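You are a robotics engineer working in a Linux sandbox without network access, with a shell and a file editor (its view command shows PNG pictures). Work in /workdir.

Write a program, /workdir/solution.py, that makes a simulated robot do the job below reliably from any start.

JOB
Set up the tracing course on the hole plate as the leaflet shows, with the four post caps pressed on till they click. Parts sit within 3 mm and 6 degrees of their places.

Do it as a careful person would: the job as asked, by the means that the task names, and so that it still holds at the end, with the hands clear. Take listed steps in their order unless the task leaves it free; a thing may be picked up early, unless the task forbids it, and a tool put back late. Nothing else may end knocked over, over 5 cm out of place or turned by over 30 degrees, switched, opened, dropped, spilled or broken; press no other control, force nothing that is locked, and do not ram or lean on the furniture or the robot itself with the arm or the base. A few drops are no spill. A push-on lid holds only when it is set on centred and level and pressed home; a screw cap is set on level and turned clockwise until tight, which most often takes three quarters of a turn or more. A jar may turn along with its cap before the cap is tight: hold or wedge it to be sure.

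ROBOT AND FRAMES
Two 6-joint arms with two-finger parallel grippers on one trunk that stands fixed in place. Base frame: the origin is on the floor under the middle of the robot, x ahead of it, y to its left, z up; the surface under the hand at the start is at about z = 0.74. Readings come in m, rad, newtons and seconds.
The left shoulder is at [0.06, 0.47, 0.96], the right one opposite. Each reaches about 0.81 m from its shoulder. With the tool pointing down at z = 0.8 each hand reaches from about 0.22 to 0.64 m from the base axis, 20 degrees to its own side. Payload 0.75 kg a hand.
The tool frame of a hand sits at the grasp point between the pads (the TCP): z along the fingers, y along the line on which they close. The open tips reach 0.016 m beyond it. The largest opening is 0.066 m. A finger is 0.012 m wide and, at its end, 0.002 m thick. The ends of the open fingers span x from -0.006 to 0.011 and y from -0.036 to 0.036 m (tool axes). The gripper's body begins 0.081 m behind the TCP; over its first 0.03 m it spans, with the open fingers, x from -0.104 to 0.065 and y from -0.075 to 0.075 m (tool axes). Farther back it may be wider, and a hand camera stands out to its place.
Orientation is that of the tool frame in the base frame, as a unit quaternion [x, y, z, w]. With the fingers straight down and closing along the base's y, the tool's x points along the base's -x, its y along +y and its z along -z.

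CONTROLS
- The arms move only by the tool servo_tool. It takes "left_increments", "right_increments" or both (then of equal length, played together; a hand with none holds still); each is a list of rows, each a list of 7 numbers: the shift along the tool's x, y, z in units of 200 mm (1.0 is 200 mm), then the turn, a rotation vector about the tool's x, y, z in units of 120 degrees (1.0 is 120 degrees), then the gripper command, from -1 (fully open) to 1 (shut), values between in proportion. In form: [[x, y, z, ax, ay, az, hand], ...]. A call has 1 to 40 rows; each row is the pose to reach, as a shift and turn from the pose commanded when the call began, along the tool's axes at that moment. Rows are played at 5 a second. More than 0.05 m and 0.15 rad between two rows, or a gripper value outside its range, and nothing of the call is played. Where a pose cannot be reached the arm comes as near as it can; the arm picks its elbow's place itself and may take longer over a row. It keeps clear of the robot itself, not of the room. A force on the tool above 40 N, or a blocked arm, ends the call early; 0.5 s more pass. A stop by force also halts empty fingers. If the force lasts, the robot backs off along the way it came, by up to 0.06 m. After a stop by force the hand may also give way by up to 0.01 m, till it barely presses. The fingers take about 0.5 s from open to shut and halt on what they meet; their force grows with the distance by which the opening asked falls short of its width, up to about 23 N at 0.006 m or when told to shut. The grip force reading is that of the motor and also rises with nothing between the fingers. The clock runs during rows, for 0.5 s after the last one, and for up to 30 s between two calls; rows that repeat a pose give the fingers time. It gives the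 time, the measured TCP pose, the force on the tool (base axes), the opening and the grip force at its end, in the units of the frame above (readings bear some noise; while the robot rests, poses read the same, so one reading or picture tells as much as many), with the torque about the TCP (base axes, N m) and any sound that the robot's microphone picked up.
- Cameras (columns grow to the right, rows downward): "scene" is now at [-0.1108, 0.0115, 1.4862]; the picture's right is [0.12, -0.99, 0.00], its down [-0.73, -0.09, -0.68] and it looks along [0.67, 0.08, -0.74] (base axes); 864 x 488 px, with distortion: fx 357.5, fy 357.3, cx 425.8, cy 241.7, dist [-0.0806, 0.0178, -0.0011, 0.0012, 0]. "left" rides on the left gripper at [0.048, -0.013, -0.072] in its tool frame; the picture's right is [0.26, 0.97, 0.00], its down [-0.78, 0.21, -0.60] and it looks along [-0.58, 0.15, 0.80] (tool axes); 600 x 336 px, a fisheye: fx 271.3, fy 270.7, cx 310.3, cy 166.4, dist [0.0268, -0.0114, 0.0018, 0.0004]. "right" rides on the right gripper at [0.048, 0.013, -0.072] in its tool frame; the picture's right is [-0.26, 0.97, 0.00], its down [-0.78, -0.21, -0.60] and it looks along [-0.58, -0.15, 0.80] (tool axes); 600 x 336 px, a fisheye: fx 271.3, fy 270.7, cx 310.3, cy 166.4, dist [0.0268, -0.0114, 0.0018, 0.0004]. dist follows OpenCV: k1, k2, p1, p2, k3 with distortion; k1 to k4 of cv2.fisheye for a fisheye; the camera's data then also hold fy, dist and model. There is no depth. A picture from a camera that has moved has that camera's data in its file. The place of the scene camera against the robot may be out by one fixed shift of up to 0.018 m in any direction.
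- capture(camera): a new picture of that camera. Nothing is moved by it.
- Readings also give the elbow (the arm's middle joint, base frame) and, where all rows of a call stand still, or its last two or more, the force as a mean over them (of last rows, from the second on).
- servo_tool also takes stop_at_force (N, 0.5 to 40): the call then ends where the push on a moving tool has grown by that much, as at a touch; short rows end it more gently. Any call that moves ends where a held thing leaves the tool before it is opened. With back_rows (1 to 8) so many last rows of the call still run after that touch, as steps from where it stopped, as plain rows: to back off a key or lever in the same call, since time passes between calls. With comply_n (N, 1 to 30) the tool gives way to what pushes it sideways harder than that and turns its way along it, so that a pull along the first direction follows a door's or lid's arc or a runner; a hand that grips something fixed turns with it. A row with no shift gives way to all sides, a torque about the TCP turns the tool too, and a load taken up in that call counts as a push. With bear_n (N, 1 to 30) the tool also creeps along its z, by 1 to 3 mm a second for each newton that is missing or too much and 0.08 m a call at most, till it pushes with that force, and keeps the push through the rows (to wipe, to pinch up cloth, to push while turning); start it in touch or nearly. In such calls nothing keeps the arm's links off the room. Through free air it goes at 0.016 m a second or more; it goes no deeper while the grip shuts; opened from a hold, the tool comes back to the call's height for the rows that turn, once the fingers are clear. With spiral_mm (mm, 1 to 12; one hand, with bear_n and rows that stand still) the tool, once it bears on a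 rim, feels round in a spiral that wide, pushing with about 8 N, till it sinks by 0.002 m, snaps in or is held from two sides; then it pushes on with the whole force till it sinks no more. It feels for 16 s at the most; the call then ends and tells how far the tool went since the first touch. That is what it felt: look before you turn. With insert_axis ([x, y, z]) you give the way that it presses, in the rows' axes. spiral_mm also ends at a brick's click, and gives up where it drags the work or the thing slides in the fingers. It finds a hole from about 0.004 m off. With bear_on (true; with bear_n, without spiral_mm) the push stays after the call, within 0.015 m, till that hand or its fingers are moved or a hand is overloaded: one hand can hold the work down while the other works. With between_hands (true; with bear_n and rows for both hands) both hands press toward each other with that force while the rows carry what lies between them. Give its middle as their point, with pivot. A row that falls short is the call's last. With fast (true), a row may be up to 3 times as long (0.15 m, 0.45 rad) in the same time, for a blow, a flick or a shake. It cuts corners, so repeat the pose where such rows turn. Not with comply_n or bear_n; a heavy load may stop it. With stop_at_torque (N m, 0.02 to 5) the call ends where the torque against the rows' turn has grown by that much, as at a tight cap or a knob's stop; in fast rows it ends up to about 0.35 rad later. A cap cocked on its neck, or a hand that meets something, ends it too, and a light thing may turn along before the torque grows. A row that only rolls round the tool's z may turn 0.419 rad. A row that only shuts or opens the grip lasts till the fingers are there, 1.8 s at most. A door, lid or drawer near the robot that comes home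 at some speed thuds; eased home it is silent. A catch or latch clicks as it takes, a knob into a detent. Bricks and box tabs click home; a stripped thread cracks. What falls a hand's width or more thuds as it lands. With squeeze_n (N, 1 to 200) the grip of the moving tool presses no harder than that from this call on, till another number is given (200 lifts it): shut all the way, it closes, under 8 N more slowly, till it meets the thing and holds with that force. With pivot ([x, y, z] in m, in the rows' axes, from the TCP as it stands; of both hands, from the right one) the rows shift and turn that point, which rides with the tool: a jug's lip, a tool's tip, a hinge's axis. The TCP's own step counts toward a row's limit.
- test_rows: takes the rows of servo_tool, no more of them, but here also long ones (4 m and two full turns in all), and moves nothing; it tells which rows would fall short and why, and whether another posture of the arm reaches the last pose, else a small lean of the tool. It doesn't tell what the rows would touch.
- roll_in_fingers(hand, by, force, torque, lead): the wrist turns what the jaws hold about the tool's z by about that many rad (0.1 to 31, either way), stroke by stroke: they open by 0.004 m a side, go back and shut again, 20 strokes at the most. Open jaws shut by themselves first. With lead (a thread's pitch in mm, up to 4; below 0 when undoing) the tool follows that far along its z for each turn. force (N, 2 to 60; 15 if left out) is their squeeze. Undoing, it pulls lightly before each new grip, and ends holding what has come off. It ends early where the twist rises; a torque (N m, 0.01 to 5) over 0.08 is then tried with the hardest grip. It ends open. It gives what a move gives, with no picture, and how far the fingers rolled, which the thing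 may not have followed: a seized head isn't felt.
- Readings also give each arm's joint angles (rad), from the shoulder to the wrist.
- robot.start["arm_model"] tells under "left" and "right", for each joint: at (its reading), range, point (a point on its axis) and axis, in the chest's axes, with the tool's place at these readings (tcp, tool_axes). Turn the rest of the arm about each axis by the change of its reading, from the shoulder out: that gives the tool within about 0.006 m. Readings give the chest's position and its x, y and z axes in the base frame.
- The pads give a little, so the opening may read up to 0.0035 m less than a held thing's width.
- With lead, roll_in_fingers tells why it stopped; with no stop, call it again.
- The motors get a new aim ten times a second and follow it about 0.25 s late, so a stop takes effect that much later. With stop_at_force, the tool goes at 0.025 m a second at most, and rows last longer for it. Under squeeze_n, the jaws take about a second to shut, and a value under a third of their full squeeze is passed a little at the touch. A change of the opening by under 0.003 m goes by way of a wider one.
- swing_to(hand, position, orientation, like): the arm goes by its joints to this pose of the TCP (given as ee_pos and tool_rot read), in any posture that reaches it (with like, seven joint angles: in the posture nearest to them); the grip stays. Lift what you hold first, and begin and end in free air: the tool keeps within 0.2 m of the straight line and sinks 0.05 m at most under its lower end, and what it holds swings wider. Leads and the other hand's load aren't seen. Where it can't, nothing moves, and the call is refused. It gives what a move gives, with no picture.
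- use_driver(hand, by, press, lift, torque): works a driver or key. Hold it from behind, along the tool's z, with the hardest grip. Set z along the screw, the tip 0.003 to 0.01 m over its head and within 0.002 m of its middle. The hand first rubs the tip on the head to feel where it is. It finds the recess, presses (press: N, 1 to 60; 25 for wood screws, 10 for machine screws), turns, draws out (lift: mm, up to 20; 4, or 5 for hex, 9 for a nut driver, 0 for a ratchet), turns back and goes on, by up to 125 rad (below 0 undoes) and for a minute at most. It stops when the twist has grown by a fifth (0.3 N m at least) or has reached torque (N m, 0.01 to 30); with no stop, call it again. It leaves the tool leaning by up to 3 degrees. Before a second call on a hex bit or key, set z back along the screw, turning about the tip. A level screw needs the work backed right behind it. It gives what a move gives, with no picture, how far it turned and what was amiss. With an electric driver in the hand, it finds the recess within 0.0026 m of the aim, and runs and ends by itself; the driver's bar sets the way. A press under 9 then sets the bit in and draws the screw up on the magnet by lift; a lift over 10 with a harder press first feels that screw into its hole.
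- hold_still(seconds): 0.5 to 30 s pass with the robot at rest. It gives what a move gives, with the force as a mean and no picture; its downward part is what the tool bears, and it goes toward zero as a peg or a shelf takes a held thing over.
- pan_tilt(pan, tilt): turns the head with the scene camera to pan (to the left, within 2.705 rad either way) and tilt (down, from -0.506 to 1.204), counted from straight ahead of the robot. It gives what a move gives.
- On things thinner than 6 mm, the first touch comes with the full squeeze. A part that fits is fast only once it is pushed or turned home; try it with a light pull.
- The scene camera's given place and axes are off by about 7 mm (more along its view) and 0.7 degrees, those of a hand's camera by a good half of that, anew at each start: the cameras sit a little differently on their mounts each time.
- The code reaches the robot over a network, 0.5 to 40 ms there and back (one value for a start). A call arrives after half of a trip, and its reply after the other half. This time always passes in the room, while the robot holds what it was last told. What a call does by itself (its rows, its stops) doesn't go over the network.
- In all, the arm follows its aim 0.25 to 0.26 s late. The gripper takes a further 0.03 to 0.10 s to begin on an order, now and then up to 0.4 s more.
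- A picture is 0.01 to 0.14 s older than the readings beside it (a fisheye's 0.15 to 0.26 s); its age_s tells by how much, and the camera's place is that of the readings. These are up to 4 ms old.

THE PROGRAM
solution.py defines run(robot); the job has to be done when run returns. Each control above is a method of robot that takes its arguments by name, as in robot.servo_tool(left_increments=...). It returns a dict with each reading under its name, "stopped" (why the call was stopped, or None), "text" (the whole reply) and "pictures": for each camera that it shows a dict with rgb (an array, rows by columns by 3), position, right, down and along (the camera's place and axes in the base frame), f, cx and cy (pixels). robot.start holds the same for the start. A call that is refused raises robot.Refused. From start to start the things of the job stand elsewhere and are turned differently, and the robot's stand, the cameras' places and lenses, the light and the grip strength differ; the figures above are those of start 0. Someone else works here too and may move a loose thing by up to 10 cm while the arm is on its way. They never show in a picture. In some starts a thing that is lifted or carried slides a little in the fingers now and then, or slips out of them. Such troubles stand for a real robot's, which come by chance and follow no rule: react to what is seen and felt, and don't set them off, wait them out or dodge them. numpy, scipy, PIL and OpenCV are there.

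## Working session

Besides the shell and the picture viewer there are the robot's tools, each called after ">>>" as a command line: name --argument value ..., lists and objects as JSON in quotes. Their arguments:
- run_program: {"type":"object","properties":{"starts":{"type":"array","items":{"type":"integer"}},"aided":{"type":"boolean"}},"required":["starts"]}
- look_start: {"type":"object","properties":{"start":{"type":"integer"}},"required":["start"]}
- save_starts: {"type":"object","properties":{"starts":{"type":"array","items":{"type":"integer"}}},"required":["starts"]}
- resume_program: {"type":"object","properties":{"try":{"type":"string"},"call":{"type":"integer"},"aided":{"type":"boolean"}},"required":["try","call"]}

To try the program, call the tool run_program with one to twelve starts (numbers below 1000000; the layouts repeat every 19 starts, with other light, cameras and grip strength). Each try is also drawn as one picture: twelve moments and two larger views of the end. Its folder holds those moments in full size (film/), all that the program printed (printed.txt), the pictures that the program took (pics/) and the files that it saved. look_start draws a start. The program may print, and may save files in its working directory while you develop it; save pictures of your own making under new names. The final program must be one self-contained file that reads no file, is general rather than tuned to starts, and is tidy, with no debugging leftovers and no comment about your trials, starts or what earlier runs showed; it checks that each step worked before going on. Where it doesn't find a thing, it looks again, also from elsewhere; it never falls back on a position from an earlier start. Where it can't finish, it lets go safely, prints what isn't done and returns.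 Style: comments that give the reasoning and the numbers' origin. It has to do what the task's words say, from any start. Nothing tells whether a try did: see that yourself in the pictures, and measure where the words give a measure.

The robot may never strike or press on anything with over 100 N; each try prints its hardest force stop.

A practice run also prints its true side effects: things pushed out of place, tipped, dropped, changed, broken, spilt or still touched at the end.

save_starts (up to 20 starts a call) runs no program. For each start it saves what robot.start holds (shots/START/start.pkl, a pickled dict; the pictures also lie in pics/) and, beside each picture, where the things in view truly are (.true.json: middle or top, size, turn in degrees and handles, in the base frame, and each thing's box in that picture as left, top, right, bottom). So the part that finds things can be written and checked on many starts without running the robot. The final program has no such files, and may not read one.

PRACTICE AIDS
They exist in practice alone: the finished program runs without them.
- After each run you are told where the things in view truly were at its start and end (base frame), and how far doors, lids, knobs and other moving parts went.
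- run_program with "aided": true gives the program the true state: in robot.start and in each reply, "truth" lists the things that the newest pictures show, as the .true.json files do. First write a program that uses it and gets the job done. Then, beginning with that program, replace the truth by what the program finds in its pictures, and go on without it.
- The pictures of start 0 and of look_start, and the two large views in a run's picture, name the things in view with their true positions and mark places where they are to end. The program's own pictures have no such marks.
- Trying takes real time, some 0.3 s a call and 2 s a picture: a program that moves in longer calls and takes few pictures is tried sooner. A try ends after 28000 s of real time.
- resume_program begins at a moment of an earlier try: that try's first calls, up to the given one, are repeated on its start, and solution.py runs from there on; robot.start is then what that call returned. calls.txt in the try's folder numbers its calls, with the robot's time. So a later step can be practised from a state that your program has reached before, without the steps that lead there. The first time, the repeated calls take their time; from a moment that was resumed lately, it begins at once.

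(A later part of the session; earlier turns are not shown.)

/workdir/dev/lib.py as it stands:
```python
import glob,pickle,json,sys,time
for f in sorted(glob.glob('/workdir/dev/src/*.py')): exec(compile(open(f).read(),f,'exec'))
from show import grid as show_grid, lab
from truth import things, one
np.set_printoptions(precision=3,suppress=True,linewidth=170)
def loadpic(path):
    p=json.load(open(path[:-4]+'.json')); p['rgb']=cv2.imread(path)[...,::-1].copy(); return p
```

```bash
cd /workdir/dev; cat src/65_plan.py dlog.py rv.py
```

```text
# ---------------------------------------------------------------- planning grips and ways

PAD = np.array([3.5, 0, 9.5]) * MM      # middle of the pads in the tool's frame
LEG_COST = 3.0                          # of one pick and place, on the scale of the costs below


def strain(cal, tool):
    """How awkward a pose is for an arm; inf where it cannot be held and moved about with care.

    A nearly straight elbow or wrist turns small steps of the tool into big ones of the joints.
    """
    q = inverse(cal.side, tool)
    if q is None:
        return np.inf
    q = q - cal.x[:6]
    if not (-0.3 < q[1] < 1.213 and q[2] > 0.52 and abs(q[3]) < 1.9 and 0.25 < q[4] < 2.1 and abs(q[5]) < 2.9):
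        return np.inf
    return 0.15 * q[3] ** 2 + 0.08 * q[5] ** 2 + 5 * max(0.75 - q[2], 0) ** 2 + np.exp((q[1] - 1.2) / 0.02)


def grips_of(kind):
    """The ways to hold a part, as (cost, the tool's pose in the part's frame).

    The jaws always close along the part's y; the hand may be tilted about that line. Some tilt
    shows the camera the part's lower end, and much tilt reaches farther or stands up a lying part.
    """
    is_bar = kind.family == 'contour'
    tilts = np.r_[np.arange(-130, 131, 10), 55, 52.5, 47.5, 45, -45, 35, 25, 15, 5] if not is_bar else np.arange(-30, 51, 5)
    liked = 20 if kind.pegged else 10
    grips = []
    for tilt in tilts:
        axes = tool_axes(0, tilt * DEG)
        for rank, height in enumerate(kind.grips):
            for along in (0, -10, 10, -20, 20, -30, 30) if is_bar else (0,):
                cost = min(((tilt - liked) / 45) ** 2, 1.5) + 0.12 * rank + (along / 40) ** 2
                grips.append((cost, Pose([along * MM, 0, height] - axes @ PAD, axes)))
    return grips


def is_upright(pose):
    return pose.R[2, 2] > 0.9


class Station:
    """A pose at which a part may be picked up or put down, and how each arm can hold it there."""

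    def __init__(self, planner, pose, risk=0.0):
        self.planner, self.pose, self.risk = planner, pose, risk
        self.tried = {}
        kind = planner.kind
        self.points = np.r_[planner.points, pose.to_world(kind.skin)]
        self.points = self.points[np.linalg.norm(self.points - pose.p, axis=1) < 0.26]
        if kind.family == 'contour':
            self.spins = [0, np.pi]
        elif abs(pose.R[2, 2]) > 0.9:
            self.spins = np.arange(0, 360, 10) * DEG
        else:       # lying: the jaws close level
            self.spins = heading(pose.R[2]) + np.array([0, np.pi])

    def hold(self, side, number):
        """The cheapest way for an arm to use this grip here: (cost, spun pose of the part, opening)."""
        if (side, number) not in self.tried:
            planner, best = self.planner, (np.inf, None, None)
            grip = planner.grips[number][1]
            spun = [self.pose * Pose(R=rot_z(spin)) for spin in self.spins]
            costs = [strain(planner.cals[side], pose * grip) if (pose.R @ grip.R)[2, 2] < -0.6 else np.inf for pose in spun]
            for k in np.argsort(costs):
                if costs[k] >= best[0] - 0.15:
                    break
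                for wider, dislike in ((14 * MM, 0), (9 * MM, 0.3)):
                    opening = planner.kind.width + wider
                    cost = costs[k] + dislike + self.crowding(side, spun[k] * grip, opening)
                    if cost < best[0]:
                        best = (cost, spun[k], opening)
                    if cost < costs[k] + 0.4:
                        break
            self.tried[side, number] = best
        return self.tried[side, number]

    def crowding(self, side, tool, opening):
        """Cost of coming straight down to the tool's pose; inf if the hand would touch anything."""
        worst = 0.0
        for rise in (0, 0.015, 0.035, 0.06):
            if worst < np.inf:
                worst = max(worst, tightness(self.planner.bench, self.points, within_reach(side, tool.shifted(rise * UP)), opening))
        return worst


class Leg:
    """One pick and place. source and target are the part's poses, spun so that the grip fits both."""

    def __init__(self, cost, side=None, grip=None, source=None, target=None, openings=None):
        self.cost, self.side, self.grip = cost, side, grip
        self.source, self.target, self.openings = source, target, openings


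class Planner:
    """Finds how a part gets to a pose: in one go, or put down on the way for another arm or grip."""

    def __init__(self, bench, cals, part):
        self.bench, self.cals, self.part, self.kind = bench, cals, part, part.kind
        self.points = bench.points(without=part)
        self.grips = sorted(grips_of(part.kind), key=lambda grip: grip[0])

    def leg(self, source, target, limit=np.inf):
        best = Leg(np.inf)
        for number, (cost, grip) in enumerate(self.grips):
            cost += LEG_COST + target.risk
            if cost >= min(best.cost - 0.1, limit):
                break
            for side in self.cals:
                first, second = (target, source) if (side, number) in target.tried else (source, target)
                if cost + first.hold(side, number)[0] < best.cost:
                    second.hold(side, number)
                    pick, put = source.hold(side, number), target.hold(side, number)
                    if cost + pick[0] + put[0] < best.cost:
                        best = Leg(cost + pick[0] + put[0], side, grip, pick[1], put[1], (pick[2], put[2]))
        return best

    def room_at(self, pose):
        """Level distance between the part at this pose and the nearest other thing."""
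        skin = pose.to_world(self.kind.skin)[:, :2]
        return cKDTree(skin).query(self.points[:, :2])[0].min()

    def stops(self):
        """Free places to put the part down on the way, each with the risk of doing so."""
        bench, kind = self.bench, self.kind
        if kind.pegged:
            taken = {name for step in COURSE for name in step.holes}
            spots = [Pose(hole - PEG * UP) for name, hole in HOLES.items() if name not in taken]
        elif kind.family == 'contour':
            spots = []
        else:       # between the holes
            spots = [Pose(spot) for spot in level_grid((-0.08, 0.1), (-0.04, 0.06), 0, 0.04).reshape(-1, 3)]
        stops = [(bench.plate * spot, 0.0) for spot in spots]
        table = level_grid((bench.front + 0.035, 0.5), (-0.24, 0.241), TABLE_Z, 0.02).reshape(-1, 3)
        if kind.family == 'contour':
            poses = [Pose(spot, rot_z(yaw * DEG)) for spot in table for yaw in (90, 70, 110, 50, 130, 25, 155, 0)]
        else:
            poses = [] if kind.pegged else [Pose(spot) for spot in table]
            if not is_upright(self.part.pose):      # laid down again the other way round
                poses += [pose for spot in table for pose in resting_poses(kind, spot, TABLE_Z, True)[:24:3]]
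        spread = []
        for pose in sorted(poses, key=lambda pose: abs(pose.p[1] - bench.plate.p[1] / 2) + abs(pose.p[0] - 0.33)):
            skin = pose.to_world(kind.skin[::5])
            if (skin[:, 0].min() > bench.front + 0.015 and not on_deck(bench.decks, skin, 0.014).any()
                    and all(np.linalg.norm(pose.p - other.p) > 0.05 or np.trace(pose.R.T @ other.R) < 2.95 for other in spread)):
                spread.append(pose)
        stops += [(pose, 0.3 if is_upright(pose) else 1.5) for pose in spread[:40]]
        rooms = [self.room_at(pose) for pose, _ in stops]
        return [Station(self, pose, risk + np.exp(-room / 0.012)) for (pose, risk), room in zip(stops, rooms) if room > 0.01]

    def route(self, goal, most=3):
        """The cheapest legs to the goal, or None."""
        source, target = Station(self, self.part.pose), Station(self, goal)
        best = [self.leg(source, target)]

        def total(legs):
            return sum(leg.cost for leg in legs)

        if most > 1 and total(best) > 2 * LEG_COST + 0.5:
            stops = self.stops()
            firsts = [self.leg(source, stop, total(best) - LEG_COST) for stop in stops]
            for stop, first in sorted(zip(stops, firsts), key=lambda entry: entry[1].cost):
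                if first.cost + LEG_COST < total(best):
                    best = min(best, [first, self.leg(stop, target, total(best) - first.cost)], key=total)
            if most > 2 and total(best) == np.inf:
                lasts = [self.leg(stop, target) for stop in stops]
                pairs = sorted(((first.cost + last.cost + other.risk, k, n) for k, first in enumerate(firsts)
                                for n, (last, other) in enumerate(zip(lasts, stops)) if k != n), key=lambda pair: pair[0])
                for least, k, n in pairs:
                    if least + LEG_COST + 1 >= total(best):
                        break
                    best = min(best, [firsts[k], self.leg(stops[k], stops[n]), lasts[n]], key=total)
        return best if total(best) < np.inf else None


# ======== development logging (not part of the final program)
import pickle, sys, time, traceback
np.set_printoptions(precision=1, suppress=True, linewidth=200)
SHOTS=[]; EVENTS=[]; JOB=[None]; NOW={}
_log=open('log.txt','w')
def L(*a): print(*a,file=_log,flush=True)
def mm(v): return (np.asarray(v)/MM).round(1)
def PP(p): return None if p is None else (p.p.copy(),p.R.copy())
def wrapm(cls,name,after):
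    f=getattr(cls,name)
    def g(self,*a,**k):
        r=f(self,*a,**k); after(self,r,*a,**k); return r
    setattr(cls,name,g)
_View=View.__init__
def _vi(self,picture,pose,white=1.0): _View(self,picture,pose,white); self.pic=dict(picture,rgb=cv2.imencode('.jpg',np.asarray(picture['rgb'])[...,::-1],[1,97,cv2.IMWRITE_JPEG_SAMPLING_FACTOR,cv2.IMWRITE_JPEG_SAMPLING_FACTOR_444])[1]); self.white=white
View.__init__=_vi
def _look(a,v):
    v.n=len(SHOTS); SHOTS.append(dict(side=a.side,q=a.q,gap=a.gap,pic=v.pic,white=v.white,cam=PP(v.pose),tool=PP(a.tool),t=a.reply['t'],fits=[],tag=sys._getframe(2).f_code.co_name+':'+sys._getframe(3).f_code.co_name))
wrapm(Arm,'look',_look)
_take=Arm.take
def _t(self,reply):
    _take(self,reply)
    if reply is not self.robot.start:
        extra=[l for l in reply['text'].split('\n') if not l.startswith(('left_','right_','chest','head','t:','truth')) and 'joints allow' not in l]
        if extra: L('      >>',round(reply['t'],1),extra)
Arm.take=_t
_spot=spot
def spot(view,kind,pose,reach):
    global SEEN
    keep=SEEN; SEEN=-1; r=_spot(view,kind,pose,reach); SEEN=keep; sc=score_grid([view],kind,r,0.6*MM,0.6*MM)[1].max()
    SHOTS[view.n]['fits'].append((kind.name,PP(r),PP(pose))); L(f'    #{view.n} spot',mm(r.p-pose.p),(vec_of(r.R@pose.R.T)/DEG).round(1),'%.2f'%sc)
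    return r if sc>SEEN else None
_sih=spot_in_hand
def spot_in_hand(view,arm,kind,held):
    r=_sih(view,arm,kind,held); d=held.inv()*r; SHOTS[view.n]['fits'].append((kind.name,PP(arm.tool*r),PP(arm.tool*held)))
    L(f'    #{view.n} inhand',mm(d.p),(vec_of(d.R)/DEG).round(1),'%.2f'%likeness(view,kind,arm.tool*r,np.zeros((1,3)))[0][0],'gap',mm(arm.gap)); return r
_pi=plate_in
def plate_in(view,plate,reach):
    r=_pi(view,plate,reach); L(f'    #{view.n} plate',None if r is None else (mm(r.p-plate.p)[:2],round(float(heading((plate.inv()*r).R[:,0])/DEG),2),len(hole_middles(view,view.pose,r)[0]))); return r
def _si(c,r,view):
    if c.on_plate: L(f'    #{view.n} seat',mm(r.p-(c.bench.plate*c.local).p),'holes',len(hole_middles(view,view.pose,r*c.local.inv())[0])); SHOTS[view.n]['seat']=PP(r)
    NOW['seat']=r
wrapm(Carry,'seat_in',_si)
def _ln(a,r,goal,step=0.03,**o):
    who=sys._getframe(2).f_code.co_name
    if who in('thread','press') and step<5*MM:
        c=NOW['c']; P=a.tool*c.held; S=NOW.get('seat',c.leg.target); G=goal*c.held
        L(f'      {who}',o,'aim',S.R.T@mm(G.p-S.p),'got',S.R.T@mm(P.p-S.p),'sink',mm(c.sink),'rot',(vec_of(S.R.T@P.R)/DEG).round(1),'F',np.array(a.reply[a.side+'_contact_force']))
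wrapm(Arm,'line',_ln)
def _st(a,r,goal,*x,**k):
    e=a.tool.p-goal.p
    if np.abs(e).max()>1.3*MM: L('      settle',mm(e))
wrapm(Arm,'settle',_st)
def _ci(c,r,lookout,part,leg,step=None):
    NOW['c']=c; NOW.pop('seat',None); a=c.arm; q=lambda P:(inverse(leg.side,P*leg.grip)/DEG).round()
    L(f"t={a.reply['t']:.0f} {step.name if step else 'stage '+part.kind.name} {leg.side} tilt {np.arctan2(leg.grip.R[0,2],-leg.grip.R[2,2])/DEG:.0f} pad",mm(leg.grip.to_world(PAD)),'cost %.1f'%(leg.cost-3),'from',mm(leg.source.p).round(),'to',mm(leg.target.p).round(),'q',q(leg.source),q(leg.target),'open',mm(leg.openings))
wrapm(Carry,'__init__',_ci)
_fs=fit_shape
def fit_shape(views,shape,start,*a,**k):
    r=_fs(views,shape,start,*a,**k)
    if sys._getframe(1).f_code.co_name=='release':
        c=NOW['c']; v=views[0]; SHOTS[v.n]['fits'].append((c.kind.name,PP(r[0]),PP(NOW['seat'])))
        L(f'    #{v.n} check',mm(r[0].p-NOW['seat'].p),(vec_of(r[0].R@NOW['seat'].R.T)/DEG).round(1),'%.2f'%score_grid([v],c.kind,r[0],0.6*MM,0.6*MM)[1].max())
    return r
def _sv(j,r,*a):
    b=j.bench; L('survey #%d'%len(SHOTS),'plate',mm(b.plate.p),round(heading(b.plate.R[:,0])/DEG,1),'front %.3f back %.3f'%(b.front,b.back),'boards',[(mm(x.p[:2]).tolist(),round(float(heading(x.R[:,0])/DEG))) for x in b.boards])
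    L('   ','; '.join('%s %s%s'%(p.kind.name[:6],mm(p.pose.p).round().astype(int).tolist(),'' if is_upright(p.pose) else 'L') for p in b.parts if p.step is None))
    EVENTS.append(dict(n=len(SHOTS),plate=PP(b.plate),boards=[PP(x) for x in b.boards],front=b.front,parts=[(p.kind.name,PP(p.pose),p.step and COURSE.index(p.step)) for p in b.parts]))
wrapm(Lookout,'survey',_sv)
def _cal(j,r):
    for s,a in j.arms.items(): L(s,a.cal.x[:6]/DEG,mm(a.cal.x[6:9]),a.cal.x[9:]/DEG)
wrapm(Lookout,'calibrate',_cal)
wrapm(Lookout,'__init__',lambda j,r,robot: JOB.__setitem__(0,j))
_mi=Mishap.__init__
def _m(self,*a): _mi(self,*a); L('!! MISHAP',*a)
Mishap.__init__=_m
_run=run
def run(robot):
    t0=time.time()
    try: _run(robot)
    except BaseException: L(traceback.format_exc()); print(traceback.format_exc()[-400:])
    finally:
        j=JOB[0]; L('end t=%.0f real %.0f cpu %.0f'%(max(a.reply['t'] for a in j.arms.values()),time.time()-t0,time.process_time()))
        pickle.dump(dict(shots=SHOTS,events=EVENTS,cal={s:a.cal.x for s,a in j.arms.items()}),open('out.pkl','wb'))
from lib import *
KINDS={k.name:k for k in (START_CONE,FINISH_CONE,BALL,TEACH,ZIGZAG,WAVE,ARCH,POST,RING,CAP)}
def loadrun(name):
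    return pickle.load(open(glob.glob(f'/workdir/runs/{name}*/out.pkl')[0],'rb'))
def mkview(s):
    pic=dict(s['pic'],rgb=cv2.imdecode(s['pic']['rgb'],1)[...,::-1]); v=View(pic,Pose(*s['cam']),s['white'])
    v.free[cv2.dilate(paint(v,fingers(s['gap']),Pose(*s['tool'])),disc(4))>0]=0; return v
def draw(d,n,plate=None,crop=None,sc=1):
    s=d['shots'][n]; v=mkview(s); im=np.clip(v.rgb[...,::-1]*1.1,0,255).astype(np.uint8)
    if sc!=1: im=cv2.resize(im,None,fx=sc,fy=sc,interpolation=cv2.INTER_CUBIC)
    im=np.ascontiguousarray(im); P=lambda p:tuple(((p+0.5)*sc-0.5).round().astype(int).tolist())
    for k,new,old in s['fits']:
        for p in outline(v,shape_at(KINDS[k],Pose(*new)),Pose(*new),6/sc)[1]: cv2.circle(im,P(p),1 if sc>1 else 0,(255,0,255),-1)
    if plate is not None:
        for p in v.project(plate.to_world(HOLE_POINTS)): cv2.circle(im,P(p),1,(0,255,0),-1)
    if crop: im=im[crop[1]*sc:crop[3]*sc,crop[0]*sc:crop[2]*sc]
    return lab(im,f"{n} {s['tag']}")
if __name__=='__main__':
    d=loadrun(sys.argv[1]); ns=[int(a) for a in sys.argv[2:] if a.isdigit()]
    pl=lambda n:Pose(*([e for e in d['events'] if e['n']<=n] or d['events'])[-1]['plate']) if 'p' in sys.argv and d['events'] else None
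    if 'z' in sys.argv: show_grid([draw(d,n,pl(n),(170,20,430,300),2) for n in ns],3)
    else: show_grid([draw(d,n,pl(n),(40,0,560,336)) for n in ns],3)
```

```bash
cd /workdir/runs/014_start0; wc log.txt; sed -n '/zigzag contour at/,$p' log.txt | cut -c1-170 | head -150
```

```text
  353  4814 24498 log.txt
t=169 zigzag contour at B4-E4 left tilt 5 pad [0.  0.  5.5] cost 0.3 from [488. 268. 769.] to [462.  83. 792.] q [ 24.  37.  91.   5.  50. -75.] [45. 49. 61. -4. 66. 47.]
    #74 spot [ 0.2 -0.9 -1.5] [-0.9  1.  -0.4] 0.75
    #75 spot [0.2 0.1 1.4] [-0.1 -0.   0. ] 0.71
    #76 inhand [0.1 0.9 0.3] [ 0.1  0.3 -0. ] 0.70 gap 21.2
    #76 plate (array([-0.8,  1. ]), 0.01, 7)
    #77 inhand [-0. -0. -0.] [ 0.1 -0.1  0. ] 0.69 gap 21.2
    #77 seat [ 0.5 -0.4 -0.3] holes 3
      thread {} aim [ 0.  0. 22.] got [ 0.2 -0.4 22.9] sink 28.0 rot [-0.1  0.   0. ] F [ 0.5 -2.   2.2]
    #78 inhand [ 0.   0.  -0.2] [-0.1 -0.   0. ] 0.69 gap 21.2
      press {'push': 0} aim [ 0.2 -0.3  0. ] got [-0.5 -0.2  1.2] sink 28.0 rot [-0.2  0.  -0.2] F [ 0.9 -1.2  2. ]
    #79 plate (array([ 0.5, -0.2]), -0.08, 5)
    #79 seat [ 0.1 -0.1 -0.3] holes 5
    #79 check [ 0.4 -0.2 -1.9] [ 0.4 -0.1  0. ] 0.80
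t=504 wave contour at B1-E1 left tilt 40 pad [-30.    0.    7.5] cost 2.0 from [598. 256. 768.] to [463. -36. 792.] q [   6.   58.   57.   42.   71. -107.] [ 65.  57.  55
    #80 spot [-0.3 -2.4 -0.3] [-0.8  0.4 -0.2] 0.69
    #81 spot [0.1 0.1 0.7] [-0.2 -0.3 -0.1] 0.53
    #82 inhand [ 0.6  1.  -0.5] [ 0.8  0.2 -0.2] 0.65 gap 21.2
    #82 plate (array([ 1.4, -0.2]), 0.04, 6)
      settle [-0.4 -0.8 -1.6]
    #83 inhand [-0.1 -0.   0.1] [ 0.1  0.  -0.1] 0.65 gap 21.2
    #83 seat [-0.6 -0.1  0.4] holes 4
      settle [ 0.3  0.4 -1.9]
      thread {} aim [ 0.  0. 22.] got [ 1.   0.8 24.1] sink 28.0 rot [ 0.2 -0.4 -0.1] F [-2.9  7.8  5.4]
    #84 inhand [-0.5 -0.1 -0.9] [-0.2  4.4 -0.1] 0.63 gap 21.5
      thread {} aim [-0.3 -0.9 22. ] got [ 1.  -1.7 27.4] sink 28.0 rot [-0.2 -0.5 -0.3] F [ 0.5 -1.5  6.7]
    #85 inhand [-0.2  0.  -1.4] [0.2 1.8 0.1] 0.64 gap 21.5
      thread {} aim [-0.9 -0.3 22. ] got [-0.2  0.4 24.4] sink 28.0 rot [ 0.3 -0.4 -0.3] F [-2.1  3.   7.3]
    #86 inhand [-3.5 -0.1 -8.4] [-0.4 11.7 -0. ] 0.57 gap 21.5
    #87 inhand [2.  0.2 1.6] [ 0.2 -1.5  0.1] 0.57 gap 21.5
    #87 seat [-1.2 -0.3  0.5] holes 6
      thread {} aim [-0.9 -0.3 22. ] got [-0.1 -1.1 27.1] sink 28.0 rot [-0.1 -0.4 -0. ] F [-3.8 10.   5.4]
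    #88 inhand [-0.1  0.1 -5.2] [-0.3  4.2 -0.1] 0.56 gap 21.5
      settle [-1.4 -0.  -1.1]
      thread {} aim [-1.2  0.6 22. ] got [-0.8 -1.8 26.3] sink 28.0 rot [-0.3 -0.5 -0.4] F [-1.2  1.5  3.5]
    #89 inhand [-0.9 -0.1 -4.5] [-0.1  3.9 -0.2] 0.60 gap 21.5
      thread {} aim [-1.2  0.9 22. ] got [ 1.7 -0.6 26.3] sink 28.0 rot [-0.4 -0.7  0.1] F [-3.6  9.5  6.3]
    #90 inhand [-0.1  0.   0.2] [ 0.1 -0.1  0.1] 0.59 gap 21.5
    #91 inhand [ 0. -0. -0.] [-0.  0.  0.] 0.62 gap 21.5
    #91 seat [-0.9 -0.5  0.5] holes 5
      thread {} aim [-1.2  0.9 22. ] got [ 0.1 -2.  25.5] sink 28.0 rot [-0.3 -0.2  0. ] F [-1.2  2.2  3.3]
    #92 inhand [-0.   0.  -0.1] [0.  0.1 0. ] 0.60 gap 21.5
      thread {} aim [-1.2  0.9 22. ] got [-0.3 -0.8 25.4] sink 28.0 rot [ 0.1 -0.1 -0. ] F [-2.6  7.1  3.7]
    #93 inhand [0.1 0.  0. ] [ 0. -0. -0.] 0.59 gap 21.5
      thread {} aim [-1.2  1.2 22. ] got [-0.6 -0.3 25. ] sink 28.0 rot [ 0.1 -0.  -0.2] F [-3.6  8.9  3.4]
    #94 inhand [0.2 0.1 0.1] [ 0.1 -0.1  0. ] 0.59 gap 21.5
    #95 inhand [-0.1 -0.1  0.2] [-0.  -0.1  0. ] 0.61 gap 21.5
    #95 seat [-1.1 -0.5  0.9] holes 5
      thread {} aim [-1.2  1.2 22. ] got [-0.1 -0.8 25.5] sink 28.0 rot [ 0.1 -0.4 -0.1] F [-3.3  9.9  4.1]
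    #96 inhand [ 0.1  0.1 -0.2] [0.1 0.2 0. ] 0.59 gap 21.5
!! MISHAP the wave contour does not go in
    #101 plate (array([-0.8,  0.5]), 0.04, 6)
    #102 plate (array([-0.3, -0.2]), 0.12, 10)
    #103 plate (array([-0.6, -0.5]), 0.05, 6)
    #104 plate None
survey #113 plate [463.   23.8 762. ] 0.5 front 0.290 back 0.643 boards [([471.2, -272.1], -3), ([506.9, 265.6], -6)]
    arch c [542, 262, 769]; wave c [598, 257, 771]; cap [387, -343, 762]; cap [390, -293, 763]; cap [396, -194, 760]; cap [393, -242, 761]; ring [423, 310, 762]; ring [41
t=634 wave contour at B1-E1 left tilt 30 pad [-20.    0.    5.5] cost 1.9 from [598. 257. 771.] to [464. -36. 792.] q [ 10.  56.  58.  32.  67. -99.] [ 61.  60.  44. -29.
    #113 spot [-0.6  0.3 -1.8] [ 0.2  0.7 -0.3] 0.69
      settle [-0.5  2.1 -1.8]
    #114 spot [ 0.5 -1.5 -0.4] [-0.6 -0.2  0. ] 0.58
    #115 spot [ 0.2 -0.2 -0.5] [-0.2 -0.3 -0.2] 0.60
    #116 inhand [-0.1  0.9 -0.4] [ 0.3  0.5 -0.6] 0.68 gap 21.3
    #116 plate (array([ 0.5, -0.1]), -0.02, 7)
      settle [-0.  -1.1  3. ]
    #117 inhand [0.2 0.  0.1] [ 0.1 -0.4 -0.1] 0.67 gap 21.3
    #117 seat [-0.3 -0.3  0.6] holes 5
      settle [-1.4 -0.3 -1.2]
      thread {} aim [ 0.  0. 22.] got [ 1.6 -1.4 24.8] sink 28.0 rot [ 0.  -0.2 -0.2] F [ 0.3 -1.1  3.8]
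    #118 inhand [ 0.  -0.1  0.5] [ 0.1 -1.3 -0.1] 0.67 gap 21.3
      settle [-0.1 -0.6  2.8]
      thread {} aim [-0.3  0.  22. ] got [ 0.6 -2.3 26.5] sink 28.0 rot [-0.3 -0.4 -0.3] F [ 4.1 -7.2  7.9]
    #119 inhand [-0.1  0.   0.1] [0.1 0.3 0.1] 0.68 gap 21.3
      thread {} aim [-0.3  0.3 22. ] got [-1.1  1.6 23.2] sink 28.0 rot [ 0.2 -0.1 -0.2] F [-3.6  6.2  1.9]
    #120 inhand [0.1 0.  0.8] [ 0.2 -2.5  0. ] 0.67 gap 21.3
    #121 inhand [ 0.1 -0.2  0.5] [-0.  -1.1 -0.2] 0.67 gap 21.3
    #121 seat [-0.6 -0.7  0.5] holes 5
      thread {} aim [ 0.  0. 22.] got [ 0.4  1.6 18.4] sink 28.0 rot [0.6 0.2 0.1] F [ 3.5 -3.9  0.7]
    #122 inhand [-0.1  0.2  0. ] [0.1 0.1 0.3] 0.65 gap 21.3
      press {'push': 0} aim [0.4 2.  0. ] got [-0.3  2.1  0.8] sink 28.0 rot [ 0.3 -0.  -0.1] F [ 6.  -9.7 -1. ]
    #123 plate (array([-0.2, -0.5]), 0.0, 10)
    #123 seat [-0.2 -0.2  0.3] holes 10
    #123 check [ 0.5  0.  -0.4] [ 0.3  0.4 -0. ] 0.72
t=724 arch contour at B1-B4 left tilt 10 pad [-10.    0.    5.5] cost 0.3 from [542. 262. 769.] to [403.  23. 800.] q [ 19.  47.  71.  11.  64. -82.] [ 50.  45.  68.   7.
    #124 spot [ 0.2 -1.6 -1.1] [ 0.2 -0.3 -0.2] 0.72
    #125 spot [ 0.5 -0.3  0.4] [-0.4 -0.8 -0. ] 0.67
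    #126 inhand [-1.   0.6 -2.1] [ 1.1  2.6 -0.3] 0.72 gap 21.5
    #126 plate (array([ 0.3, -0.6]), -0.01, 6)
      settle [-0.6  1.2 -1.6]
    #127 inhand [0.  0.1 0. ] [ 0.1 -0.1  0.1] 0.72 gap 21.5
    #127 seat [-0.3 -0.  -0.3] holes 4
      thread {} aim [ 0.  0. 14.] got [-0.3  0.6 12.8] sink 20.0 rot [0.3 0.1 0. ] F [-1.6  2.   0.4]
    #128 inhand [ 0.2 -0.  -0. ] [-0.1  0.2  0. ] 0.71 gap 21.5
      press {'push': 0} aim [-0.9 -0.3  0. ] got [-1.   0.5  1.7] sink 20.0 rot [0.1 0.  0. ] F [ 0.5 -2.3  1.4]
    #129 plate (array([-0.5, -0.1]), 0.07, 7)
    #129 seat [ 0. -0. -0.] holes 7
    #129 check [ 0.5 -0.1 -1.1] [0.1 0.2 0. ] 0.75
t=759 stage ring left tilt 15 pad [0.  0.  7.8] cost 0.4 from [418. 240. 762.] to [ 325. -100.  740.] q [ 33.  26. 115.  -2.  24.   5.] [66. 62. 46. -2. 57.  6.] open [34
    #130 spot [-2.2  1.   0. ] [0. 0. 0.] 0.77
    #131 spot [ 0.5 -0.8 -0.5] [0. 0. 0.] 0.77
      settle [ 0.7 -1.1  4.5]
    #132 inhand [ 1.2  0.8 -0.8] [-0. -1. -0.] 0.53 gap 17.8
      press {'push': 0} aim [0. 0. 0.] got [-0.1  2.  -0.6] sink 0.0 rot [ 0.2 -0.1  0.3] F [-5.8 15.3  4.3]
    #133 spot [1.6 2.4 0. ] [0. 0. 0.] 0.69
t=664 ring at E1 right tilt 15 pad [0.  0.  7.8] cost 0.4 from [327. -98. 740.] to [524. -37. 800.] q [ 54.  33. 107.   4.  26. -10.] [45. 61. 37. -7. 68. 26.] open [34. 
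    #134 spot [-1.6  0.7  0. ] [0. 0. 0.] 0.70
    #135 spot [ 0.3 -0.  -0.2] [0. 0. 0.] 0.62
    #136 inhand [ 0.4 -0.  -0.1] [-0.2 -3.1 -0. ] 0.46 gap 18.5
    #136 plate (array([-0.2,  0.3]), -0.06, 5)
      settle [-1.1 -1.2 -3.9]
    #137 inhand [ 0.5 -0.1 -0.5] [-0.1  1.  -0. ] 0.65 gap 18.5
    #137 seat [0.3 0.1 0.3] holes 2
      settle [2.6 1.9 6.5]
      thread {} aim [ 0.  0. 14.] got [ 1.1  0.2 18.3] sink 20.0 rot [-0.1  0.  -0.2] F [-10.6 -11.6   0.4]
      settle [1.1 1.3 6. ]
      thread {} aim [-0.7 -0.1 14. ] got [-2.2 -0.7  7. ] sink 20.0 rot [-0.1  0.3 -0.2] F [-0.7 -0.9  2.8]
      press {'push': 0} aim [-2.2 -0.7  0. ] got [-0.2 -0.7  3.7] sink 20.0 rot [-0.  -0.6  0. ] F [13.8 12.9 -2.1]
      press {'push': 2} aim [-2.2 -0.7  0. ] got [-2.5 -1.5 -0.5] sink 20.0 rot [-0.2  0.2 -0. ] F [-2.7 -4.6  7.3]
    #138 plate (array([-0.1, -0. ]), -0.0, 5)
    #138 seat [-0.1 -0.1  0.3] holes 5
    #138 check [-0.1 -0.  -1.8] [ 0. -0.  0.] 0.67
t=797 ring at E4 left tilt 10 pad [0.  0.  7.8] cost 0.1 from [423. 310. 762.] to [522.  83. 800.] q [ 24.  24. 117.  -1.  29.   5.] [42. 56. 47. -6. 69. 34.] open [34. 3
    #139 spot [1.4 0.6 0. ] [0. 0. 0.] 0.78
    #140 spot [ 0.2 -0.2 -0.8] [0. 0. 0.] 0.77
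    #141 inhand [0.1 0.6 0.1] [0.1 0.8 0. ] 0.68 gap 18.1
    #141 plate (array([-0.9,  1.3]), -0.03, 7)
      settle [ 2.8  1.8 -0. ]
    #142 inhand [ 0.2  0.2 -0.3] [-0.  -1.4 -0. ] 0.62 gap 18.1
    #142 seat [ 0.7 -0.4 -0.5] holes 4
      thread {} aim [ 0.  0. 14.] got [-0.2  2.  13.4] sink 20.0 rot [0.5 0.2 0.2] F [ 1.7 -1.9  2.8]
      press {'push': 0} aim [-0.2  2.   0. ] got [-0.7  0.1 -0.4] sink 20.0 rot [-0.1  0.1 -0.2] F [ 5.5 -5.8  5.8]
    #143 plate (array([ 0.6, -0.2]), 0.03, 6)
    #143 seat [ 0.3 -0.2 -0.6] holes 6
    #143 check [-0.1  0.3 -0.5] [-0. -0.  0.] 0.67
t=843 cap at E1 right tilt 15 pad [ 0.  0. 10.] cost 0.2 from [ 396. -194.  760.] to [523. -36. 809.] q [ 39.  27. 113.   0.  26.  -1.] [45. 60. 36. -7. 70. 26.] open [32
    #144 spot [0.3 0.7 0.1] [0. 0. 0.] 0.72
    #145 spot [ 0.2 -0.6  1.3] [0. 0. 0.] 0.73
    #146 inhand [-0.4  0.   0.1] [-0.   0.3 -0. ] 0.74 gap 16.8
    #146 plate (array([ 0.5, -1.1]), 0.03, 3)
      settle [-0.3 -0.9 -4.7]
    #147 inhand [-0.1 -0.   0.1] [0.1 0.1 0. ] 0.73 gap 17.2
    #147 seat [-0.2 -0.3  0.1] holes 2
      settle [ 0.9 -1.1 -3. ]
      >> 906.2 ['heard: snap']
      thread {} aim [0. 0. 5.] got [-1.3 -1.3  0.5] sink 11.0 rot [-0.1  0.4  0. ] F [3.4 2.4 3.9]
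      press {'push': 0} aim [-1.3 -1.3  0. ] got [-2.4 -1.7  0.4] sink 11.0 rot [ 0.1 -0.  -0.1] F [12.3 12.9 -3.4]
      press {'push': 2} aim [-1.3 -1.3  0. ] got [-0.8 -0.9  0.2] sink 11.0 rot [ 0.   0.  -0.2] F [-8.5 -9.3  1.6]
      press {'push': 4} aim [-1.3 -1.3  0. ] got [-2.8 -1.4  0.5] sink 11.0 rot [ 0.   0.2 -0.2] F [13.  14.3 -2.4]
      press {'push': 7} aim [-1.3 -1.3  0. ] got [ 0.6 -0.3  0. ] sink 11.0 rot [ 0.2 -0.4 -0.1] F [-8.6 -8.8 10.3]
      press {'push': 10} aim [-1.3 -1.3  0. ] got [-3.7 -1.3  0.3] sink 11.0 rot [-0.1  0.3 -0. ] F [10.4 10.8  3.5]
      press {'push': 14} aim [-1.3 -1.3  0. ] got [-0.6 -0.2 -0.5] sink 11.0 rot [ 0.1 -0.2 -0. ] F [-4.6 -5.1 15.7]
```

```bash
cd /workdir/runs/014_start0; sed -n '/zigzag contour at/,$p' log.txt | cut -c1-150 | tail -n +151 | grep -v "plate (" | head -90
```

```text
      press {'push': 18} aim [-1.3 -1.3  0. ] got [-1.7 -0.9 -0.5] sink 11.0 rot [-0.   0.1 -0. ] F [6.7 7.  7.8]
    #148 seat [-0.  -0.1  0.1] holes 5
    #148 check [ 0.  -0.1  0.3] [0. 0. 0.] 0.71
!! MISHAP the cap is not on its seat
    #164 plate None
survey #165 plate [462.6  24.3 762. ] 0.4 front 0.288 back 0.645 boards [([470.9, -271.6], -3), ([508.5, 266.7], -6)]
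    cap [387, -343, 762]; cap [390, -293, 762]; cap [524, -37, 809]; cap [393, -241, 761]
t=950 cap at E1 right tilt 15 pad [ 0.  0. 10.] cost 0.3 from [524. -37. 809.] to [523. -35. 809.] q [45. 60. 36. -7. 70. 26.] [45. 61. 36. -7. 70. 26
    #165 spot [ 0.  -0.1  0.1] [0. 0. 0.] 0.72
      settle [-1.  -1.4  3.6]
    #166 spot [ 0.4 -0.3  0.1] [0. 0. 0.] 0.75
      settle [-1.9 -2.  -0. ]
    #167 spot [-0.1  0.4  0.2] [0. 0. 0.] 0.73
      settle [-1.4 -1.  -1.7]
    #168 spot [-0.3 -0.   0.1] [0. 0. 0.] 0.74
    #169 inhand [ 2.7  0.  -0.6] [  0.  -11.3   0. ] 0.56 gap 16.8
      >> 1010.4 ['heard: pop']
      settle [-19.1 -19.4   0. ]
    #170 inhand [ 3.3 -0.2 -0.9] [  0.1 -12.7   0. ] 0.64 gap 16.8
    #170 seat [0.1 0.  0. ] holes 1
      settle [-51.9 -45.1   1.1]
      thread {} aim [0. 0. 5.] got [-62.1 -23.7   4.7] sink 11.0 rot [ 0.  -0.4  0.1] F [2.6 3.6 0.7]
      press {'push': 0} aim [-62.1 -23.7   0. ] got [-60.5 -22.5   1. ] sink 11.0 rot [ 0.3 -0.5  0. ] F [-6.6 -7.   0.8]
      press {'push': 2} aim [-62.1 -23.7   0. ] got [-56.6 -21.5  16.5] sink 11.0 rot [ 0.6 -1.5  0.2] F [-4.9 -6.5  1.6]
      press {'push': 4} aim [-62.1 -23.7   0. ] got [-63.  -24.2  -4.6] sink 11.0 rot [-0.1  0.2 -0. ] F [0.4 0.3 1.5]
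      press {'push': 7} aim [-62.1 -23.7   0. ] got [-64.3 -24.7  -3.9] sink 11.0 rot [-0.3  0.5  0. ] F [ 9.7  8.2 -3. ]
      press {'push': 10} aim [-62.1 -23.7   0. ] got [-61.  -23.1   0. ] sink 11.0 rot [ 0.1 -0.3  0. ] F [-1.2 -1.9 -0.2]
      press {'push': 14} aim [-62.1 -23.7   0. ] got [-63.4 -24.1  -6.6] sink 11.0 rot [-0.1  0.2 -0.1] F [3.6 3.9 1.3]
      press {'push': 18} aim [-62.1 -23.7   0. ] got [-65.4 -24.8 -10. ] sink 11.0 rot [-0.3  0.7 -0. ] F [3.3 3.3 1. ]
    #171 seat [ 0.  -0.5  0.7] holes 3
    #171 check [0. 0. 0.] [0. 0. 0.] 0.00
!! MISHAP the cap is not on its seat
    #187 plate None
survey #188 plate [462.6  23.8 762. ] 0.4 front 0.288 back 0.644 boards [([471.0, -271.6], -3), ([508.4, 266.6], -6)]
    cap [388, -343, 762]; cap [390, -293, 762]; cap [393, -241, 761]; cap [618, -96, 740]
t=1072 cap at E1 right tilt 25 pad [ 0.  0. 10.] cost 0.6 from [618. -96. 740.] to [523. -36. 809.] q [34. 67. 40. -2. 49.  6.] [ 47.  51.  56. -14.  
    #188 spot [0.4 0.6 0. ] [0. 0. 0.] 0.57
    #189 spot [-0.6  1.5 -0. ] [0. 0. 0.] 0.09
!! MISHAP the cap is not between the fingers
    #205 plate None
survey #206 plate [462.8  24.1 762. ] 0.5 front 0.288 back 0.644 boards [([471.1, -271.5], -3), ([508.3, 266.7], -7)]
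    cap [387, -343, 762]; cap [390, -293, 762]; cap [393, -241, 761]; cap [548, -114, 740]
t=1154 cap at E1 right tilt 15 pad [ 0.  0. 10.] cost 0.2 from [ 548. -114.  740.] to [523. -35. 809.] q [36. 56. 59.  1. 50. -5.] [45. 61. 36. -7. 70
    #206 spot [ 0.6 -1.5 -0. ] [0. 0. 0.] 0.63
    #207 spot [ 1.1 -0.5  0.3] [0. 0. 0.] 0.57
    #208 inhand [ 2.9 -0.4  0.6] [ 0.1 -0.  -0. ] 0.71 gap 17.0
      settle [ 0.7 -0.   1.4]
    #209 inhand [ 0.   0.1 -0.1] [-0.1  0.1 -0. ] 0.72 gap 17.0
    #209 seat [ 0.1 -0.   0.2] holes 2
      settle [0.2 1.  2.5]
      thread {} aim [0. 0. 5.] got [0.4 0.3 6.1] sink 11.0 rot [ 0.  -0.2 -0.1] F [-7.4 -8.2  1.1]
      press {'push': 0} aim [0.4 0.3 0. ] got [2.9 2.2 4.6] sink 11.0 rot [ 0.4 -0.5 -0.1] F [-10.7 -11.8   0.1]
      press {'push': 2} aim [0.4 0.3 0. ] got [3.9 2.6 3.9] sink 11.0 rot [ 0.4 -0.8 -0. ] F [ 9.7 10.3  4. ]
      press {'push': 4} aim [0.4 0.3 0. ] got [1.7 1.7 4.4] sink 11.0 rot [ 0.2 -0.4 -0. ] F [7.2 7.8 0.3]
      press {'push': 7} aim [0.4 0.3 0. ] got [3.1 4.3 3.1] sink 11.0 rot [ 0.7 -0.5  0.1] F [-7.6 -5.9  9.8]
      press {'push': 10} aim [0.4 0.3 0. ] got [2.7 4.2 3.3] sink 11.0 rot [ 0.6 -0.4 -0.2] F [-2.3 -0.7  4.3]
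      press {'push': 14} aim [0.4 0.3 0. ] got [3.1 4.8 2.8] sink 11.0 rot [ 0.7 -0.5 -0.2] F [3.1 4.7 8.8]
      press {'push': 18} aim [0.4 0.3 0. ] got [3.3 4.9 2.5] sink 11.0 rot [ 0.7 -0.7 -0.1] F [ 4.3  6.3 12. ]
    #210 seat [-0.  -0.   0.1] holes 4
    #210 check [ 0.1 -0.   2. ] [0. 0. 0.] 0.23
!! MISHAP the cap is not on its seat
    #226 plate None
survey #227 plate [462.7  24.3 762. ] 0.5 front 0.290 back 0.645 boards [([470.8, -271.7], -3), ([508.5, 266.8], -6)]
    cap [387, -342, 762]; cap [390, -292, 762]; cap [393, -241, 761]
end t=1292 real 2083 cpu 83
```

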